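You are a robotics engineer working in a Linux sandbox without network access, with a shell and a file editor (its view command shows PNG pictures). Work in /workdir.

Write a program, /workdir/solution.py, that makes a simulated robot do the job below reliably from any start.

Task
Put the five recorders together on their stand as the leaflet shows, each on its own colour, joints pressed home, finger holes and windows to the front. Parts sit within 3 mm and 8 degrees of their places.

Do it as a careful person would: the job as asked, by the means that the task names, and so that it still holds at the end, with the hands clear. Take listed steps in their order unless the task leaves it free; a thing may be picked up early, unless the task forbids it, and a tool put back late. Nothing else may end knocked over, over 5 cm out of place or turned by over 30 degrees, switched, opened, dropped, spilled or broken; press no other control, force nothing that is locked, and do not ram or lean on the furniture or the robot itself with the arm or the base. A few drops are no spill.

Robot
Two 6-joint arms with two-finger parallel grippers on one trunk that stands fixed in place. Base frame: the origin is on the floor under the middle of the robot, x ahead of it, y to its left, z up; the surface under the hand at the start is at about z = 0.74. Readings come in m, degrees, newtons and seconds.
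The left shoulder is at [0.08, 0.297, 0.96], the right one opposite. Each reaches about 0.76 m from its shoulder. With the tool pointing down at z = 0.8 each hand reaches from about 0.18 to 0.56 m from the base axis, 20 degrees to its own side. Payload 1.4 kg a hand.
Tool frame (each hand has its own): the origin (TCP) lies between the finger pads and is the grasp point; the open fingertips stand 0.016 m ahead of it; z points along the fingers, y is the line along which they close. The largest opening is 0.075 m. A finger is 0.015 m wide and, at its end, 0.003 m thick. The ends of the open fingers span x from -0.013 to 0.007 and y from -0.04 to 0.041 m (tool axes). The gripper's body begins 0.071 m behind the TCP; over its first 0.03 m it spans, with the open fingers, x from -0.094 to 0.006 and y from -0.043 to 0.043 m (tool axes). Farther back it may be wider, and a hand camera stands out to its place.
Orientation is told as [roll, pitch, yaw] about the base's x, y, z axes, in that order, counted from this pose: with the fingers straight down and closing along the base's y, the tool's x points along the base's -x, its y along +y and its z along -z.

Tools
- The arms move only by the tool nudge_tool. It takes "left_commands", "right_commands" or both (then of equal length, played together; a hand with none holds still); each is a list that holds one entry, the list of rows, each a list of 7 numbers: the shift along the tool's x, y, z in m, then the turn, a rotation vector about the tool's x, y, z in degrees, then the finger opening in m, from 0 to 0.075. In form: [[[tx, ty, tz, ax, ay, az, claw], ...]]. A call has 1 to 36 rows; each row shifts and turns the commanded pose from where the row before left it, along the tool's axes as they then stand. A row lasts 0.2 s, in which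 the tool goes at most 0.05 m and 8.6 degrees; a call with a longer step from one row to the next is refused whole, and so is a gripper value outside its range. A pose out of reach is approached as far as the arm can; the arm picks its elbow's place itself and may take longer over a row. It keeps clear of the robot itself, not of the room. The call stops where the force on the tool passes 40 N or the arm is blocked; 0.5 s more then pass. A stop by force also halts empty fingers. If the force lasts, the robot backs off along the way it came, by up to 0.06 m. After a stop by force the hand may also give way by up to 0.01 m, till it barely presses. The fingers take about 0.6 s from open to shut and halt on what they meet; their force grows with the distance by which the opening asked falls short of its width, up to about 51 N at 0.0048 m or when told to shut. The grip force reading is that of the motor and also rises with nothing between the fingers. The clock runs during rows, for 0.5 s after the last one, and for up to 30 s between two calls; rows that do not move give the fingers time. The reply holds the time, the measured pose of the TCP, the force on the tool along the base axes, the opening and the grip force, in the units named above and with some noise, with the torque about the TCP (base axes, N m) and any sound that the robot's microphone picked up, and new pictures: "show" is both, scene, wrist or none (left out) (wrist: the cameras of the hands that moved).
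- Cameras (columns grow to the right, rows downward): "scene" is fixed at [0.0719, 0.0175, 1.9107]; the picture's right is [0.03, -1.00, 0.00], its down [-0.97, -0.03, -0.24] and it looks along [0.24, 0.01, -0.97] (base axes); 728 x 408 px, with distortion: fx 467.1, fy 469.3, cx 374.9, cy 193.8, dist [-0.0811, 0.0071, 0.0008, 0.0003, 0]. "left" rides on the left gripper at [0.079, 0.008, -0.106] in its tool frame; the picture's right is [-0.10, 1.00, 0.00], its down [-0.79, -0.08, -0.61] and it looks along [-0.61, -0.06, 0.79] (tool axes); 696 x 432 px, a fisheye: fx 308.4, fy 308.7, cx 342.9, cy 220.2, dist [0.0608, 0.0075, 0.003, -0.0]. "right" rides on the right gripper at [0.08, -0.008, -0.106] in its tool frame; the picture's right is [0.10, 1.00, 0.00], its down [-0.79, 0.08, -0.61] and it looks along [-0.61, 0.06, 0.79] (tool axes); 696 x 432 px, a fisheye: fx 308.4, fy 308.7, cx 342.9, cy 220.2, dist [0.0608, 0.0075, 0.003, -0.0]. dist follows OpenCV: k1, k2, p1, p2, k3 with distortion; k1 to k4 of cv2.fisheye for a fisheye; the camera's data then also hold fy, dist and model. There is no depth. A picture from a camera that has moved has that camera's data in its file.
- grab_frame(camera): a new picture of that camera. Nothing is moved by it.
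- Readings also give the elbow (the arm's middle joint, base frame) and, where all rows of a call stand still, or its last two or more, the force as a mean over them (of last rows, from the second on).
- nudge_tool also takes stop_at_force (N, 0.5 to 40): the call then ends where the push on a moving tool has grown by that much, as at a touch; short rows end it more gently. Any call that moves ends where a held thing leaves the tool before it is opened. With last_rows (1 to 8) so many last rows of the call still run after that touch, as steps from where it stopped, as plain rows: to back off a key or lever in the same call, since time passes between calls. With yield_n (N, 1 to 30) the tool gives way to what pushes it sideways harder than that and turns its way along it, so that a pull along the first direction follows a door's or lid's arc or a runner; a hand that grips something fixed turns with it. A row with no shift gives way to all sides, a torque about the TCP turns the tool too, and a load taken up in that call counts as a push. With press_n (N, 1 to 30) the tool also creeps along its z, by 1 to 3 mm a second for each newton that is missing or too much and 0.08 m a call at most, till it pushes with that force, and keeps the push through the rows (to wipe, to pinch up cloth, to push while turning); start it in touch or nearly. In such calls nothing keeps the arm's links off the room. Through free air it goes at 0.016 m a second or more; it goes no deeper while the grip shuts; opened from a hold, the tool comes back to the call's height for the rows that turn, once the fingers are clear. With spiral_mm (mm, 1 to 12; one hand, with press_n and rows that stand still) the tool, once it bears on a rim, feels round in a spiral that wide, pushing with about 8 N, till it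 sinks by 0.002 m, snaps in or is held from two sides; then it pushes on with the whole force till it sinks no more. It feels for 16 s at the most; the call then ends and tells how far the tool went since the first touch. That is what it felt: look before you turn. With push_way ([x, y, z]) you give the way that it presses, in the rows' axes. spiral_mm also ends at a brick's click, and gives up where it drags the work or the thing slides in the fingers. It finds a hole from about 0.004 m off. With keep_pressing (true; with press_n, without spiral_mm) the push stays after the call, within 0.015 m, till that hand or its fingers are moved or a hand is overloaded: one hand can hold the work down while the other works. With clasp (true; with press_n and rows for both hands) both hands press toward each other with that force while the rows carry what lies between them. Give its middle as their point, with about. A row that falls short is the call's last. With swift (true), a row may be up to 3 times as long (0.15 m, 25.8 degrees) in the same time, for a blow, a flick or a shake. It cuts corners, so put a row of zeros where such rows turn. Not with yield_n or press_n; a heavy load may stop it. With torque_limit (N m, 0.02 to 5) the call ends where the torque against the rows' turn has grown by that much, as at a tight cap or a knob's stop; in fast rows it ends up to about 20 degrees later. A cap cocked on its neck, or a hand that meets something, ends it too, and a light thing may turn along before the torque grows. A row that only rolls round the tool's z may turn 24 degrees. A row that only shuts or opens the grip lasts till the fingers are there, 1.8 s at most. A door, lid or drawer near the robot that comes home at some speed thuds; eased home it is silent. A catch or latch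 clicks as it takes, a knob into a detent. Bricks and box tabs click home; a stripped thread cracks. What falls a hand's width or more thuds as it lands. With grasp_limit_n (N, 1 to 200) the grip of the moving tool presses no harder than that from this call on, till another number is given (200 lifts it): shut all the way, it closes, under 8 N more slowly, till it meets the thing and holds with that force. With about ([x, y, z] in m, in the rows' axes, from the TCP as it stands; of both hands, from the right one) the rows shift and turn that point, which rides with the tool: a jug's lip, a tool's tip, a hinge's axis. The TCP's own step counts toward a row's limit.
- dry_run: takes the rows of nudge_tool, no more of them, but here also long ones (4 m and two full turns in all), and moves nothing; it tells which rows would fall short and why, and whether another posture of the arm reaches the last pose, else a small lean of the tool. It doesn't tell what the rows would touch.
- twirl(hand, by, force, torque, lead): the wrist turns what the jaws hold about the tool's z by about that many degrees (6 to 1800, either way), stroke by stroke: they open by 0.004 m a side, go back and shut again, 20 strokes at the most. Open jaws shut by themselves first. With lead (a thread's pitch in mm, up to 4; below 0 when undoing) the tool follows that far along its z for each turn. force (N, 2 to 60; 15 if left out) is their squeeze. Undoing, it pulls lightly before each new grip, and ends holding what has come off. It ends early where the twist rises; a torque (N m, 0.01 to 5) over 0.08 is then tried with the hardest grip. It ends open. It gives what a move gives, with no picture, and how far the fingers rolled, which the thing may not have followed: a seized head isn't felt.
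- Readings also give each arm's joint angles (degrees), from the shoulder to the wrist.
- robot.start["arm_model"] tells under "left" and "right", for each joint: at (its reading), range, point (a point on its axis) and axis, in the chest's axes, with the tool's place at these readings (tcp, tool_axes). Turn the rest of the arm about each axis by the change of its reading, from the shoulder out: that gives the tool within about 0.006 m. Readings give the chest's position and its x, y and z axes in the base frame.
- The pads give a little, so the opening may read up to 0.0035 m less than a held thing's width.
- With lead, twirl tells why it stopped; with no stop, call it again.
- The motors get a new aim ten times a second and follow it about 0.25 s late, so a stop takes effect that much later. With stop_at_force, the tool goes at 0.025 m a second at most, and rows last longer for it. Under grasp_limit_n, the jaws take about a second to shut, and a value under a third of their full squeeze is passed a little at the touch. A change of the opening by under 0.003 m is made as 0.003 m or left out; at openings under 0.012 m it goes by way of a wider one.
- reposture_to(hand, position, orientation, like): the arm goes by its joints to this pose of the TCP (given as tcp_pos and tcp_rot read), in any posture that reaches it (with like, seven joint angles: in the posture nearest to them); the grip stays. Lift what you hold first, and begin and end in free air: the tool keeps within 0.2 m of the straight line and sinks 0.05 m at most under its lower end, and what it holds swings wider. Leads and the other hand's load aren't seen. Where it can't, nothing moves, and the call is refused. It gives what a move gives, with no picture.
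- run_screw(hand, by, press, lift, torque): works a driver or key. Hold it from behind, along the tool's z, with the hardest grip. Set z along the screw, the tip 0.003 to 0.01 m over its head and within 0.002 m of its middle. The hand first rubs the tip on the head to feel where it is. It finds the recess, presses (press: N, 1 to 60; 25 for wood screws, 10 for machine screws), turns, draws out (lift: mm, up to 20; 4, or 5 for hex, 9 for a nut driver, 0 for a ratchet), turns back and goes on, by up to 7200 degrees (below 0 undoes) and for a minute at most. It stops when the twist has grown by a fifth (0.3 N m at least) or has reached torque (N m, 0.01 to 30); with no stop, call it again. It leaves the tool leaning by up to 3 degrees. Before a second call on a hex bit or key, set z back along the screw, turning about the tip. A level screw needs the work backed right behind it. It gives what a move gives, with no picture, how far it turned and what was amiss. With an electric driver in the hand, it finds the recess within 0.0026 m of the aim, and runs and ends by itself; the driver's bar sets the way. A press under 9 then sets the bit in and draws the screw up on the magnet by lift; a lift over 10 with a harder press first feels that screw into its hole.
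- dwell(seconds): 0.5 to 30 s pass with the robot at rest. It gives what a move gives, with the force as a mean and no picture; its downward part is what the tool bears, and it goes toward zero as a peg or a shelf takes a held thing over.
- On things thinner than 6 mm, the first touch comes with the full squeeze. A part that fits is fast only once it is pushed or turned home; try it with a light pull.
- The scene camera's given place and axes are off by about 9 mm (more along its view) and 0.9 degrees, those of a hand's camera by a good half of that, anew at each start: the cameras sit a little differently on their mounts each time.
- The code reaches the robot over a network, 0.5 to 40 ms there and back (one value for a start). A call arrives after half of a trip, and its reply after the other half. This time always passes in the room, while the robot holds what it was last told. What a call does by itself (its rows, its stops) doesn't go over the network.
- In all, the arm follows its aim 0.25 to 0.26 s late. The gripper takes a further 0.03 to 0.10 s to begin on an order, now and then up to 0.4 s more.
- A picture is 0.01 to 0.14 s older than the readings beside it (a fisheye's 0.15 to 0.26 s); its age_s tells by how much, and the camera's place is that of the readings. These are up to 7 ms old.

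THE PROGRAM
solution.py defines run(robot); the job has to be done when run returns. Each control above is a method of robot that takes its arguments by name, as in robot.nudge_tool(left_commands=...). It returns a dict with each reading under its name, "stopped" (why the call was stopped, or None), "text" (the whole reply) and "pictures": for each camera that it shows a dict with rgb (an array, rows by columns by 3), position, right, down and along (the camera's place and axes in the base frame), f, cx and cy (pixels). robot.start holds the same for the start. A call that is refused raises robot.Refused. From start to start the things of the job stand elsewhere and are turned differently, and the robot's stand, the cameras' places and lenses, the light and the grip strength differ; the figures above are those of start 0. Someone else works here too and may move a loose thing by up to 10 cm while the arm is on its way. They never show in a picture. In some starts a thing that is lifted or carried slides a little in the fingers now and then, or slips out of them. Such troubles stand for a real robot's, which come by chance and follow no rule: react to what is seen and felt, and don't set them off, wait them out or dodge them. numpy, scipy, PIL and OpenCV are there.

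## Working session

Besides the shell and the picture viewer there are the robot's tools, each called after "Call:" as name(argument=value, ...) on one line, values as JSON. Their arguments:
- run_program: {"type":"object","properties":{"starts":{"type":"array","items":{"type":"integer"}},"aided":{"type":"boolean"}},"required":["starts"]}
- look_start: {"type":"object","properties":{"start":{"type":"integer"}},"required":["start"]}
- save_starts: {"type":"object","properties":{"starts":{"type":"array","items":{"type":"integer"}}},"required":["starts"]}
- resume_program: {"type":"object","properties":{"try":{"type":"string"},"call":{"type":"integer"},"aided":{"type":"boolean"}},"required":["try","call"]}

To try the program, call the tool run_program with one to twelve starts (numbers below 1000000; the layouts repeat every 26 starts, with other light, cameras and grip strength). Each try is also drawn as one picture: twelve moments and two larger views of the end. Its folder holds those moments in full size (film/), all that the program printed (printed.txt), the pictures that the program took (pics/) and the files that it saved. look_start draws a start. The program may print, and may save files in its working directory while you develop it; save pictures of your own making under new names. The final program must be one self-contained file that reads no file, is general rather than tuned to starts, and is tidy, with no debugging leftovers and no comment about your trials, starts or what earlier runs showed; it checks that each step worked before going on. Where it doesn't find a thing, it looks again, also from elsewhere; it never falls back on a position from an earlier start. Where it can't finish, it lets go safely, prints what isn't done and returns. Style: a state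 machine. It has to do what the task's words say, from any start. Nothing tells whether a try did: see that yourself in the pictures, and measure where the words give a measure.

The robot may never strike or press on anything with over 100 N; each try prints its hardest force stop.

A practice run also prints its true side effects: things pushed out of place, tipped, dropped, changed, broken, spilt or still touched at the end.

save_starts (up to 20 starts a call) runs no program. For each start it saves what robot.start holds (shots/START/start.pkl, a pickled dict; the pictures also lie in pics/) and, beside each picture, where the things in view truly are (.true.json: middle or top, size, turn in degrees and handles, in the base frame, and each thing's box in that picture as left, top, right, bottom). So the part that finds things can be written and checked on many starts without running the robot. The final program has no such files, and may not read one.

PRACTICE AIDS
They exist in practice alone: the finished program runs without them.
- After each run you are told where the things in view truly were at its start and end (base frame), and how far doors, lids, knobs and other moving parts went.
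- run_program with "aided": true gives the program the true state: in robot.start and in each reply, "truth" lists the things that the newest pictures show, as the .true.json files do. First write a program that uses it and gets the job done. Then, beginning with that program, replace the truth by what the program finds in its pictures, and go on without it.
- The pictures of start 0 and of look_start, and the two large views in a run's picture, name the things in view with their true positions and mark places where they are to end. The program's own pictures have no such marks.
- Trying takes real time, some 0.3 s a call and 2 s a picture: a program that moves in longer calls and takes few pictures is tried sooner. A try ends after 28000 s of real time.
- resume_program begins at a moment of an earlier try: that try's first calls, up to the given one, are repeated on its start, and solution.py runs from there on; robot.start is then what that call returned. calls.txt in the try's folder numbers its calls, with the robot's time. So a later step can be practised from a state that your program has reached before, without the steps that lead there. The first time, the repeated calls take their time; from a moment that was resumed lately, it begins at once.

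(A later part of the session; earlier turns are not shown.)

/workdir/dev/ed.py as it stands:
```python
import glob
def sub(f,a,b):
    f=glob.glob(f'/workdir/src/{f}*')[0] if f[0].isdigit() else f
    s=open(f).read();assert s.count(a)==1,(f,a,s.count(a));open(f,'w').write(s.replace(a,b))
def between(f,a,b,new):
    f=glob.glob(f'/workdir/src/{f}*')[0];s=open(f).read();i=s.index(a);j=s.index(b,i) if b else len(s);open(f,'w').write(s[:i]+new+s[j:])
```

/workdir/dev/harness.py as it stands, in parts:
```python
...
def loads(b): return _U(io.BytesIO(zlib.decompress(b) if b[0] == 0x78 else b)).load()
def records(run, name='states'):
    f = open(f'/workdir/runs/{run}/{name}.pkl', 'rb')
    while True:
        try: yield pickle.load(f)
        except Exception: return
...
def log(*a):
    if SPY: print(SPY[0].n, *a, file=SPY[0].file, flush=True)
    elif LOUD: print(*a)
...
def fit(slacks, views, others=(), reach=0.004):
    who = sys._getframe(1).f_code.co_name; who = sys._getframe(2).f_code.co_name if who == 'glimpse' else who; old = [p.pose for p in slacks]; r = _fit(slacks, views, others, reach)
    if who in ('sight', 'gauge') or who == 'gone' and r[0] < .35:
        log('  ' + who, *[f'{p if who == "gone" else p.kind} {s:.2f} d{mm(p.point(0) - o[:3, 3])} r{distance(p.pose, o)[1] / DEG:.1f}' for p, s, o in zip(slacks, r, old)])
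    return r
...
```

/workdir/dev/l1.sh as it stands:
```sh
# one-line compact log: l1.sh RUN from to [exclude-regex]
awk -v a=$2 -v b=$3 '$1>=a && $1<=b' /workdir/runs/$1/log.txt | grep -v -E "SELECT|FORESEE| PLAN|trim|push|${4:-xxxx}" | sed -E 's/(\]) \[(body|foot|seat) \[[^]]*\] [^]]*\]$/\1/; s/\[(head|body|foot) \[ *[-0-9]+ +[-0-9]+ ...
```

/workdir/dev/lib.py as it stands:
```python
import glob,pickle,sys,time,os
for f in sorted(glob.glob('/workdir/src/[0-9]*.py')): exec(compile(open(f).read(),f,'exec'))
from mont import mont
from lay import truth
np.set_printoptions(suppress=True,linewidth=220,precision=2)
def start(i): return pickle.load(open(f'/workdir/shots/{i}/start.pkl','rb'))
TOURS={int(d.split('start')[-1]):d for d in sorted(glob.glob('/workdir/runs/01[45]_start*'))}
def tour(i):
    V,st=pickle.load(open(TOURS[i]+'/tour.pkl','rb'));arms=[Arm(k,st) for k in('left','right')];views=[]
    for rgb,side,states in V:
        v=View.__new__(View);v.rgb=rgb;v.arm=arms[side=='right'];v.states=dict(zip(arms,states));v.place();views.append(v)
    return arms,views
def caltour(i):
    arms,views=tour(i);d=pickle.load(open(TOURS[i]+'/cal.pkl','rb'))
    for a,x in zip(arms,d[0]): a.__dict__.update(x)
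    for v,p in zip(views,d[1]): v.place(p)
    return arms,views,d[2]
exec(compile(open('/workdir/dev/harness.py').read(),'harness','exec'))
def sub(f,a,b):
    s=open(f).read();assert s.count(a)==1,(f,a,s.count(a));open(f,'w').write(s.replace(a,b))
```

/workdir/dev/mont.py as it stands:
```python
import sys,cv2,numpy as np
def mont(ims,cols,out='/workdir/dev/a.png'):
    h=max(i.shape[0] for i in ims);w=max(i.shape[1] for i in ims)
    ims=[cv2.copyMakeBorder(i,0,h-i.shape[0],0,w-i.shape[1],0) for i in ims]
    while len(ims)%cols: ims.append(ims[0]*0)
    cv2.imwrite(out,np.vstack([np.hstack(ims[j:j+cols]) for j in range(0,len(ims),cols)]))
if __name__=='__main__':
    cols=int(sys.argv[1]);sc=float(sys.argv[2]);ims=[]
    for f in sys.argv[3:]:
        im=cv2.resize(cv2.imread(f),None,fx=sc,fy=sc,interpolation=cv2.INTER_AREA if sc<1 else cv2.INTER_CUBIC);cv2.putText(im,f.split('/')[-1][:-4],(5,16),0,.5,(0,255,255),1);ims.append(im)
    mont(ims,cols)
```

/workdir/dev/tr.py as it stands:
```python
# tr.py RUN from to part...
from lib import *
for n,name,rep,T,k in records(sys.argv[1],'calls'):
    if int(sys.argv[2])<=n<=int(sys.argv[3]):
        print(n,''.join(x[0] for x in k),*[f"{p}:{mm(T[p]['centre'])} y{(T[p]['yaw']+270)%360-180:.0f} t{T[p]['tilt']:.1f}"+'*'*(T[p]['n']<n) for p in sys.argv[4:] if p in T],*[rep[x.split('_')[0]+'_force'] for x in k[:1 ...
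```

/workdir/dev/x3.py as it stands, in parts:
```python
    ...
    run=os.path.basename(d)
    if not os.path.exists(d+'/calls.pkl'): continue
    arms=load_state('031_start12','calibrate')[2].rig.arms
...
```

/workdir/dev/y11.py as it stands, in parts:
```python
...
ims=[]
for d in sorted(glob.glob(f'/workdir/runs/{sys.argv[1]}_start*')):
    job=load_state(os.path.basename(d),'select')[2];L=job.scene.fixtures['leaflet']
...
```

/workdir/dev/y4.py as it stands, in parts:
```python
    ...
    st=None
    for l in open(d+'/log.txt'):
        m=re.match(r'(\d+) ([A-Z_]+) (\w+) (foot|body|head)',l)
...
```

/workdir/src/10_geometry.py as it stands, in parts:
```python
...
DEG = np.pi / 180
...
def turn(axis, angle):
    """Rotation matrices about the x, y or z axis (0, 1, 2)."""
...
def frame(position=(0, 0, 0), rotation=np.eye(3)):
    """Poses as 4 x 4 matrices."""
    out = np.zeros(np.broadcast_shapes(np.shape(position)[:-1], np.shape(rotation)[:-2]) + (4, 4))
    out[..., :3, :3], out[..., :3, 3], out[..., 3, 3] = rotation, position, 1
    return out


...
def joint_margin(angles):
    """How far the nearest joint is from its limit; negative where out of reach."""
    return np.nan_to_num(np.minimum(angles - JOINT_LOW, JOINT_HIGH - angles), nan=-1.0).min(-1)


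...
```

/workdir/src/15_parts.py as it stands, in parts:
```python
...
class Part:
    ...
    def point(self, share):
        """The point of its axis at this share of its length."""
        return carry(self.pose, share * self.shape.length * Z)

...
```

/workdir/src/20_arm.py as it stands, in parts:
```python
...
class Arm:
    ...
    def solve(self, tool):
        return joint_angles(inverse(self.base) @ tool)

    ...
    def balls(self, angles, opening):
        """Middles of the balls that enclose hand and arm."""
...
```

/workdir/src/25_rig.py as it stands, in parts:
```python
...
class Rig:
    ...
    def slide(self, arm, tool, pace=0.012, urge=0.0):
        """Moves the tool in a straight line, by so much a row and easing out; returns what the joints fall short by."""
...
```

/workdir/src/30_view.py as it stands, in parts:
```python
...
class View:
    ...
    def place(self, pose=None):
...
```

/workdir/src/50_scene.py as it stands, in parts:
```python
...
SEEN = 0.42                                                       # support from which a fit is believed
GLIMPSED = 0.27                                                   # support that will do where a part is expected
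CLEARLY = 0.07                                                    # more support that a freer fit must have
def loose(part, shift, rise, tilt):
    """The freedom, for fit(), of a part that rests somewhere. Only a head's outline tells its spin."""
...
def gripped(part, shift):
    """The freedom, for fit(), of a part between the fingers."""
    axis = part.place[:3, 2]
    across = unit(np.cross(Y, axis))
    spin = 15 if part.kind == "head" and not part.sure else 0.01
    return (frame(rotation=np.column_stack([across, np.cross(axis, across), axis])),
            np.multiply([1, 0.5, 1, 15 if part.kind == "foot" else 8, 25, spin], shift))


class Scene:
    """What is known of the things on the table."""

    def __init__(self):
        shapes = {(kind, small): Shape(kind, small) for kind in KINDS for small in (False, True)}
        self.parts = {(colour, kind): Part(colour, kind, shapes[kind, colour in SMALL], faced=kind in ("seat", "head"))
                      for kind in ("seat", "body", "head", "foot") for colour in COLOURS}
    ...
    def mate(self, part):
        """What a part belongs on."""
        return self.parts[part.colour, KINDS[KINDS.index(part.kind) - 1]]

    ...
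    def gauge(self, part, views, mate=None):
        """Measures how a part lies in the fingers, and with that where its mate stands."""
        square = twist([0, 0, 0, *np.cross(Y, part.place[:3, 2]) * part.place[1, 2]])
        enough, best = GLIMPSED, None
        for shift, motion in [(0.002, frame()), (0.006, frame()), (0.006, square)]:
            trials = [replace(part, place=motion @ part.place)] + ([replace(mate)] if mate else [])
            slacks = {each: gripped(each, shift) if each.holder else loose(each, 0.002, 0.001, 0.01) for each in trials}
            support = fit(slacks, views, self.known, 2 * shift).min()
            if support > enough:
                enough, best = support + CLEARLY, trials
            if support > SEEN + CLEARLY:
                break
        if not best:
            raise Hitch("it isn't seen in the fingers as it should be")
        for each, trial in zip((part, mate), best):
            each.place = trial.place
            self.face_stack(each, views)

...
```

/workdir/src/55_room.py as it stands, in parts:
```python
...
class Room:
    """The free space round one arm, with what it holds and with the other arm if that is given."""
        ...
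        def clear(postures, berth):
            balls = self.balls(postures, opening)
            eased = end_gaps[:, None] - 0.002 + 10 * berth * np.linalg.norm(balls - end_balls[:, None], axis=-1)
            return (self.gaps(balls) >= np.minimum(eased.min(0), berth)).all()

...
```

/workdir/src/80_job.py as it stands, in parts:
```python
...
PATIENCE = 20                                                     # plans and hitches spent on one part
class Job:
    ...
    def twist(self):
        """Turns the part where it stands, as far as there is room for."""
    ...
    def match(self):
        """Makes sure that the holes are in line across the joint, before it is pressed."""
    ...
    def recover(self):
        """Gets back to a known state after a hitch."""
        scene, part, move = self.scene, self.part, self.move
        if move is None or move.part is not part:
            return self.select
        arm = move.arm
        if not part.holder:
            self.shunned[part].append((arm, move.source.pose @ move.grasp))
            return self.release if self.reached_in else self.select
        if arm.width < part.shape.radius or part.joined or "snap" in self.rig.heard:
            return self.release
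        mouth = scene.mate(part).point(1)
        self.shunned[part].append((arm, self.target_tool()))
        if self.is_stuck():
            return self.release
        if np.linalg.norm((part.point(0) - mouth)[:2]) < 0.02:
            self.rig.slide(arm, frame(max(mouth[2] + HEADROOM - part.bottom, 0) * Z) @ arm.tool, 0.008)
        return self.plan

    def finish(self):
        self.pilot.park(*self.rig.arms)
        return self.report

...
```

```bash
cd /workdir/dev && cat > y14.py <<'EOF'
# changes of a held part's place between looks
from lib import *
for d in sorted(glob.glob('/workdir/runs/03[13]_start*')+glob.glob('/workdir/runs/029_start*')):
    run=os.path.basename(d);last=None;out=[]
    try:
      for n,st,b in records(run):
        j=loads(b);p=j.part
        if p is not None and p.holder:
            now=(p.place[:3,2],np.dot(-p.place[:3,3],p.place[:3,2]),np.cross(p.place[:3,3],p.place[:3,2])[1],st)
            if last and last[3]!='lift':
                a,s,c=np.degrees(np.arccos(min(1,now[0]@last[0]))),(now[1]-last[1])*1e3,(now[2]-last[2])*1e3
                if a>6 or abs(s)>3.5 or abs(c)>3.5: out.append(f'{n}{p.colour[:2]}{p.kind[0]}:{a:.0f}deg,{s:.0f},{c:.0f}')
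            last=now
        else: last=None
    except Exception as e: out.append(str(e)[:20])
    print(run,*out[:7])
EOF
python y14.py; sh l1.sh 035_start2 69 100 'face' | cut -c1-1500; python tr.py 035_start2 68 72 'blue body' 'red body'
```

```text
029_start10 [Errno 2] No such fi
029_start14 [Errno 2] No such fi
029_start16 [Errno 2] No such fi
029_start19 [Errno 2] No such fi
029_start20 [Errno 2] No such fi
029_start23 [Errno 2] No such fi
029_start4 [Errno 2] No such fi
029_start8 [Errno 2] No such fi
031_start12 466crh:2deg,-2,4
031_start13
031_start16 118crf:22deg,8,-6 144crf:13deg,-5,4 339brf:3deg,4,-6 564reb:1deg,3,-6 598reb:0deg,5,-2 615reb:1deg,-5,4 632reb:2deg,4,-3
031_start18
031_start21
031_start22
031_start24 548reb:1deg,2,-5 683blb:4deg,2,5 719grb:1deg,5,-2
031_start7 94crf:2deg,2,-6 237reb:1deg,3,-4 341brb:2deg,1,-4
033_start16 113crf:3deg,3,-6 227grf:3deg,2,-5 238grf:3deg,-1,6 333crb:1deg,2,-4 552crh:1deg,1,-4 700grh:5deg,6,5
033_start21
033_start23
033_start24 177grf:2deg,2,-4 249crb:2deg,3,-5 468crh:1deg,3,-4
033_start3
033_start4
033_start6
033_start8
69 sight foot 0.18 d[-0.3 -1.2 0.8] r0.1; sight foot 0.18 d[-2.6 -1.7 2.1] r0.5; sight foot 0.61 d[-0.6 0.2 -0.4] r0.1; plan R35/0.66! c0.1 0.2s; APPROACH [y-18 t0];71 sight body 0.58 d[-0.2 -0 -0.6] r0.1; GRASP [y-18 t0];74 width 20.8; LIFT [y-18 t0];76 gauge body 0.50 d[0.2 -0.1 0.5] r0.2; TRANSPORT [y-17 t1]; PRINT let fall blue body transport;78 width 0.0; PRINT transport (blue body): the held thing left the tool; RECOVER [y-106 t102]; RELEASE [y-106 t102];80 CHECK [y-106 t102];81 sight body 0.13 d[-0.1 -0.4 0.2] r0.1; sight body 0.15 d[-3 0.3 -2.1] r0.5; gone blue body 0.13 d[-0.1 -0.4 0.2] r0.1; gone blue body 0.15 d[-3 0.3 -2.1] r0.5; LOCATE [y-106 t102];91 sight body 0.17 d[2 -2.8 -0.7] r0.2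; sight body 0.20 d[-4.4 -6.8 -0.2] r0.7; sight body 0.21 d[1.3 0 -0.1] r0.0; sight body 0.24 d[1.8 -0.7 0] r0.4; plan R-45/0.52(sk30,ro-14,sh5)! c12.1 2.0s; APPROACH [y-106 t102];93 sight body 0.56 d[1 -0.5 0.6] r0.2; GRASP [y-106 t102];98 width 20.4; LIFT [y-85 t100];100 gauge body 0.20 d[-1 0 1.2] r0.3; gauge body 0.22 d[1.6 -3 -8.9] r5.8; gauge body 0.33 d[-1.3 1.8 6.5] r1.1; plan R-46/0.52(sk5,ro-14,sh6)! c1.6 0.1s; TRANSPORT [y-83 t99]; route 3 1.3s;
68 l blue body:[ 623. -361.  835.] y-18 t0.0 red body:[ 558. -319.  817.] y4 t0.0 [-11.2, 1.9, -1.2]
69 l blue body:[ 623. -361.  835.] y-18 t0.0 red body:[ 558. -319.  817.] y4 t0.0 [2.6, 4.3, 3.1]
70 r blue body:[ 623. -361.  835.] y-18 t0.0 red body:[ 558. -319.  817.] y4 t0.0 [-10.3, 0.9, -2.0]
71 r blue body:[ 623. -361.  835.] y-18 t0.0 red body:[ 558. -319.  817.] y4 t0.0 [-9.8, 1.0, -2.1]
72 r blue body:[ 623. -361.  835.] y-18 t0.0 red body:[ 558. -319.  817.] y4 t0.0 [-10.5, 0.6, -0.8]
```

```bash
cd /workdir/dev && cat > mv.py <<'EOF'
# mv.py RUNGLOB: things that moved while not being the part at hand
from lib import *
import re
for d in sorted(glob.glob(f'/workdir/runs/{sys.argv[1]}')):
    run=os.path.basename(d)
    if not os.path.exists(d+'/calls.pkl') or not os.path.exists(d+'/log.txt'): continue
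    S={}
    for l in open(d+'/log.txt'):
        m=re.match(r'(\d+) ([A-Z_]+) (\w+ (foot|body|head))',l)
        if m: S[int(m[1])]=(m[2],m[3])
    last={};st=('','');out=[]
    for n,_,rep,T,*_ in records(run,'calls'):
        st=S.get(n-1,st)
        for k,t in T.items():
            if k in last:
                dd=np.linalg.norm(np.subtract(t['centre'],last[k]))
                if dd>.008 and (k!=st[1] or st[0] in('APPROACH','INSPECT','LOCATE')): out.append(f"{n}:{k.replace(' ','')}{dd*1e3:.0f}({st[0][:5].lower()}{'' if k==st[1] else ' '+st[1]})")
            last[k]=t['centre']
    if out: print(run,*out[:int(sys.argv[2]) if sys.argv[2:] else 8])
EOF
python mv.py '03[1-5]_start*'; python mv.py '02[679]_start*' 4
```

```text
033_start16 505:creamhead55(appro)
035_start0 371:redfoot44(trans red body)
035_start1 142:brownfoot62(grasp blue body)
035_start2 98:redbody29(grasp blue body) 98:creambody28(grasp blue body) 98:brownbody31(grasp blue body) 98:greenbody29(grasp blue body) 98:dryingboard29(grasp blue body) 101:redbody38(trans blue body) 101:creambody40(trans blue body) 101:brownbody36(trans blue body)
035_start5 207:redfoot62(appro)
035_start7 223:bluefoot16(trans blue head) 223:bluebody16(trans blue head) 226:bluefoot11(inser blue head) 226:bluebody11(inser blue head)
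029_start16 1123:greenhead86(appro)
029_start4 641:greenhead97(appro)
029_start8 460:creamhead93(appro)
```

```bash
cd /workdir/dev && sh l1.sh 035_start0 300 345 'face|trim' | cut -c1-2200; echo; echo; sh l1.sh 035_start7 204 240 'face|trim' | cut -c1-2200
```

```text
301 gauge body 0.43 d[-0.1 -1.4 0.9] r2.0; gauge body 0.48 d[-0.1 -1.6 1] r3.0; gauge body 0.48 d[0.1 -1.6 1] r3.1; TRANSPORT [y44 t0];302 ALIGN [y10 t2]; PRINT let fall red body align;304 width 18.2; PRINT align (red body): the held thing left the tool; RECOVER [y3 t1];305 plan L54/0.53! c0.9 0.1s; TRANSPORT [y3 t1];306 ALIGN [y3 t1];308 gauge body 0.21 d[-0.6 3.4 -1.2] r0.2 foot 0.54 d[-0 1.5 -0.5] r0.4; gauge body 0.29 d[-1.8 3.4 -6.9] r0.8 foot 0.54 d[-0 1.8 -0.4] r0.4; gauge body 0.28 d[-1.7 3.4 -6.8] r0.7 foot 0.54 d[-0 1.8 -0.4] r0.4;320 gauge body 0.26 d[-0.3 1.9 -0.2] r1.3 foot 0.54 d[-0.1 -0.4 0.1] r0.5; gauge body 0.28 d[-0.5 1.9 -0.2] r1.5 foot 0.54 d[-0 -0.4 0.1] r0.4; gauge body 0.27 d[-1.3 1.8 -0] r1.9 foot 0.55 d[-0 -0.4 0.1] r0.4; plan L55/0.59! c1.1 0.1s; TRANSPORT [y4 t2];323 ALIGN [y1 t1];326 gauge body 0.29 d[0.4 -1 -0.2] r0.4 foot 0.52 d[0.2 -0 -0.3] r0.3; gauge body 0.30 d[0.5 -0.9 -0.4] r0.5 foot 0.52 d[0.2 -0.1 -0.3] r0.3; gauge body 0.30 d[-1.2 -1.1 -0.3] r0.8 foot 0.52 d[0.2 -0.1 -0.3] r0.3;338 gauge body 0.27 d[-0.1 1.3 0] r0.9 foot 0.53 d[0.2 -0.6 -0.2] r0.3; gauge body 0.26 d[-0 1.4 -1.7] r1.4 foot 0.53 d[0.1 -0.8 -0.3] r0.3; gauge body 0.25 d[-1.5 1.2 -1.6] r1.7 foot 0.53 d[0.1 -0.8 -0.3] r0.3; PRINT align (red body): it isn't seen in the fingers as it should be; RECOVER [y4 t1];339 plan L55/0.59! c1.7 0.1s; TRANSPORT [y4 t2];342 ALIGN [y1 t1];345 gauge body 0.34 d[-0.2 1.8 0.1] r1.0 foot 0.47 d[-0.5 0.3 0.2] r0.8; gauge body 0.34 d[-0.2 1.9 0] r1.2 foot 0.47 d[-0.5 0.3 0.2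] r0.8; gauge body 0.34 d[-1.6 1.7 0] r1.3 foot 0.48 d[-0.5 0.3 0.2] r0.8;


205 gauge head 0.52 d[-1.9 0.1 0.3] r1.8; TRANSPORT [y49 t2];206 ALIGN [y2 t1]; PRINT let fall blue head align;208 width 28.3; PRINT align (blue head): the held thing left the tool; RECOVER [y2 t0];209 plan L57/0.37! c1.8 0.1s; TRANSPORT [y2 t1];210 ALIGN [y2 t0];212 gauge head 0.26 d[0.1 -0.4 -0.8] r0.4 body 0.40 d[0.4 -0.4 0.8] r0.6; gauge head 0.37 d[-0.2 -0.7 -8.3] r0.4 body 0.41 d[0.6 -0.5 0.8] r0.5; gauge head 0.35 d[-0.3 -0.8 -8.3] r0.7 body 0.40 d[0.6 -0.4 0.9] r0.5; plan L56/0.44! c1.8 0.1s; TRANSPORT [y2 t0];214 ALIGN [y1 t1];216 gauge head 0.32 d[1.1 0.7 2.6] r1.5 body 0.37 d[-0.7 1.9 0] r0.7; gauge head 0.56 d[-0.2 1 -10] r0.6 body 0.35 d[-0.9 2.5 -0.2] r0.8; gauge head 0.57 d[-0.7 0.7 -10] r0.8 body 0.35 d[-0.9 2.5 -0.2] r0.8;221 gauge head 0.36 d[-0.1 0.3 -1.7] r0.3 body 0.48 d[-1.3 -0.4 -0.5] r0.1; gauge head 0.59 d[-1.6 0.3 -12.9] r0.8 body 0.48 d[-1.4 -0 -0.2] r0.2; gauge head 0.59 d[-1.1 0.6 -12.9] r0.4 body 0.48 d[-1.4 0 -0.2] r0.2; plan L56/0.52! c1.7 0.1s; TRANSPORT [y-2 t1];223 ALIGN [y-3 t1];225 gauge head 0.56 d[-0.2 1.1 0] r0.1 body 0.35 d[-0.6 0.3 1.8] r0.8; gauge head 0.57 d[-0.1 1.2 0.1] r0.1 body 0.32 d[-0.6 0.4 1.7] r0.8; gauge head 0.57 d[-0.3 1.1 0.1] r0.1 body 0.33 d[-0.6 0.4 1.8] r0.8; INSERT [y-2 t1];227 gauge head 0.56 d[-0.5 0.3 -0.4] r0.6 body 0.63 d[0.1 -0.7 1.8] r0.2; PRESS [y-3 t3];234 reply [('stopped', 'stopped in row 4 (left hand): the arm was blocked; the commanded pose is now the measured one'), ('heard', 'snap'), ('stopped in row 4 (left hand)', 'the arm was blocked; the commanded pose is now the measured one')];236 PRINT press (blue head): stopped in row 4 (left hand): the arm was blocked; the commanded pose is now the measured one; RECOVER [y-3 t0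]; RELEASE [y-3 t0];238 CHECK [y-2 t2];239 sight head 0.61 d[5.5 -6.8 0.3] r0.4; INSPECT [y-2 t2];
```

```bash
cd /workdir/dev && cat > e7.py <<'EOF'
from ed import *
between('50','''        square = twist([0, 0, 0''','''        if not best:''','''        axis = part.place[:3, 2]
        slips = [frame(), twist([0, 0, 0, *np.cross(Y, axis) * axis[1]]),
                 *frame(np.outer([-0.012, 0.012, -0.024, -0.036], axis)), *frame(rotation=turn(1, [-0.35, 0.35]))]
        enough, best = GLIMPSED, None
        for shift, slip in [(0.002, frame())] + [(0.006, slip) for slip in slips]:
            trials = [replace(part, place=slip @ part.place)] + ([replace(mate)] if mate else [])
            slacks = {each: gripped(each, shift) if each.holder else loose(each, 0.002, 0.001, 0.01) for each in trials}
            support = fit(slacks, views, self.known, 2 * shift)
            if support[0] > enough and support.min() > GLIMPSED:
                enough, best = support[0] + CLEARLY, trials
            if enough > SEEN + 2 * CLEARLY:
                break
''')
sub('80','''        mouth = scene.mate(part).point(1)
        self.shunned''','''        if self.effort[part] > 1.5 * PATIENCE:
            return self.abandon
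        mouth = scene.mate(part).point(1)
        self.shunned''')
sub('80','''    def finish(self):''','''    def abandon(self):
        """Lowers a part that can't be taken anywhere as far as there is room, to let go of it there."""
        arm, self.reached_in = self.move.arm, True
        room, tools = Room(self.scene, arm), frame(np.outer(np.arange(0, -0.4, -0.004), Z)) @ arm.tool
        angles = arm.solve(tools)
        gaps = room.gaps(room.balls(np.nan_to_num(angles), arm.width)).min(1)
        free = (gaps >= min(gaps[0], 0)) & (joint_margin(angles - arm.offset) > 2 * DEG)
        with suppress(Hitch):
            self.rig.slide(arm, tools[max(np.cumprod(free).sum() - 1, 0)], 0.006)
        return self.release

    def finish(self):''')
sub('harness.py',"if who in ('sight', 'gauge') or","if who == 'sight' or who == 'gauge' and (reach < .005 or r[0] > sys._getframe(1).f_locals['enough']) or")
EOF
python e7.py; cat > y15.py <<'EOF'
from lib import *
import lib
cv2.setNumThreads(1);Scene.face_stack=lambda *a:None;L=[];f0=lib._fit
def _f(sl,*a):
    r=f0(sl,*a);L.append((r,list(sl)[0].place));return r
lib._fit=_f
for d in sorted(glob.glob(f'/workdir/runs/{sys.argv[1]}_start*')):
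    run=os.path.basename(d);out=[];N=0
    for n,st,b,T in records(run,'looks'):
        if st not in('lift','align','set_down','insert'): continue
        job,vs=loads(b);p=job.part;L.clear();N+=1;t=T.get(str(p))
        try: job.scene.gauge(p,vs,job.move.target.mate if st in('align','insert') else None)
        except Hitch: out.append(f'{n}{p.colour[:2]}{p.kind[0]}FAIL');continue
        k=[i for i,l in enumerate(L) if l[1] is p.place][0]
        if k>2: out.append(f"{n}{p.colour[:2]}{p.kind[0]}#{k}:{max(l[0][0] for l in L[:3]):.2f}>{L[k][0][0]:.2f}/dz{(p.point(.5)[2]-t['centre'][2])*1e3:.0f}")
    print(run,N,*out[:12],flush=True)
EOF
python y15.py 033 > a.txt & python y15.py 035; wait; cat a.txt
```

```text
035_start0 41 166blh#3:0.31>0.58/dz1 308reb#5:0.29>0.62/dz0 320reb#5:0.29>0.61/dz0 326reb#5:0.32>0.62/dz-1 338reb#5:0.26>0.60/dz-0 345reb#5:0.35>0.63/dz0 357reb#5:0.34>0.62/dz-0 369reb#5:0.31>0.61/dz-1 373rebFAIL 379rebFAIL 384rebFAIL 389rebFAIL
035_start1 8
035_start13 28 202blh#3:0.32>0.65/dz1 245ref#3:0.21>0.55/dz-0 250ref#3:0.29>0.56/dz1 255ref#3:0.27>0.55/dz1 260ref#3:0.25>0.55/dz0 266ref#3:0.25>0.51/dz0 271ref#3:0.29>0.54/dz0 276ref#3:0.23>0.53/dz0 281ref#3:0.20>0.53/dz-1 285ref#3:0.30>0.49/dz0
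035_start2 28 171blh#3:0.29>0.60/dz0 175blh#3:0.33>0.51/dz1 230ref#3:0.21>0.54/dz-0 235refFAIL 240ref#3:0.21>0.56/dz0 247ref#3:0.19>0.61/dz-1 253refFAIL 258refFAIL 263ref#3:0.19>0.56/dz-1 267ref#5:0.19>0.53/dz1 269ref#3:0.20>0.51/dz0
035_start5 53 174blh#3:0.39>0.62/dz1 225ref#8:0.48>0.55/dz0 311reb#5:0.31>0.56/dz0 323reb#5:0.32>0.56/dz-0 335reb#5:0.31>0.56/dz-2 347reb#5:0.29>0.54/dz-2 352reb#5:0.28>0.59/dz0 358reb#5:0.30>0.57/dz0 370reb#5:0.30>0.59/dz1 382reb#5:0.30>0.57/dz1 394reb#5:0.27>0.56/dz1 399reb#5:0.25>0.50/dz-0
035_start7 55 115blb#4:0.48>0.55/dz6 212blh#3:0.37>0.54/dz1 266ref#3:0.27>0.52/dz2 294reb#3:0.29>0.59/dz-0 301reb#3:0.27>0.55/dz-0 306reb#3:0.25>0.55/dz-1 311reb#5:0.35>0.66/dz-1 323reb#3:0.32>0.60/dz1 335reb#5:0.33>0.57/dz1 347reb#3:0.34>0.58/dz1 359reb#3:0.37>0.63/dz1 371reb#3:0.35>0.62/dz1
033_start16 77 333crb#3:0.31>0.38/dz-18 395blb#4:0.35>0.38/dz10 398blb#3:0.24>0.34/dz-18 488reh#8:0.44>0.49/dz0 696grh#4:0.37>0.43/dz4
033_start21 66 56brh#5:0.42>0.50/dz-16 591grh#8:0.47>0.52/dz-8 593grh#4:0.49>0.54/dz17
033_start23 61 202reb#4:0.49>0.52/dz4
033_start24 66 537blh#4:0.47>0.55/dz2 539blh#4:0.47>0.52/dz10
033_start3 66
033_start4 68 359blb#4:0.34>0.44/dz6 558brh#8:0.44>0.52/dz-3
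033_start6 77 606brh#8:0.44>0.47/dz-0 723grh#8:0.48>0.54/dz-1
033_start8 68 574blh#3:0.49>0.53/dz-1
```

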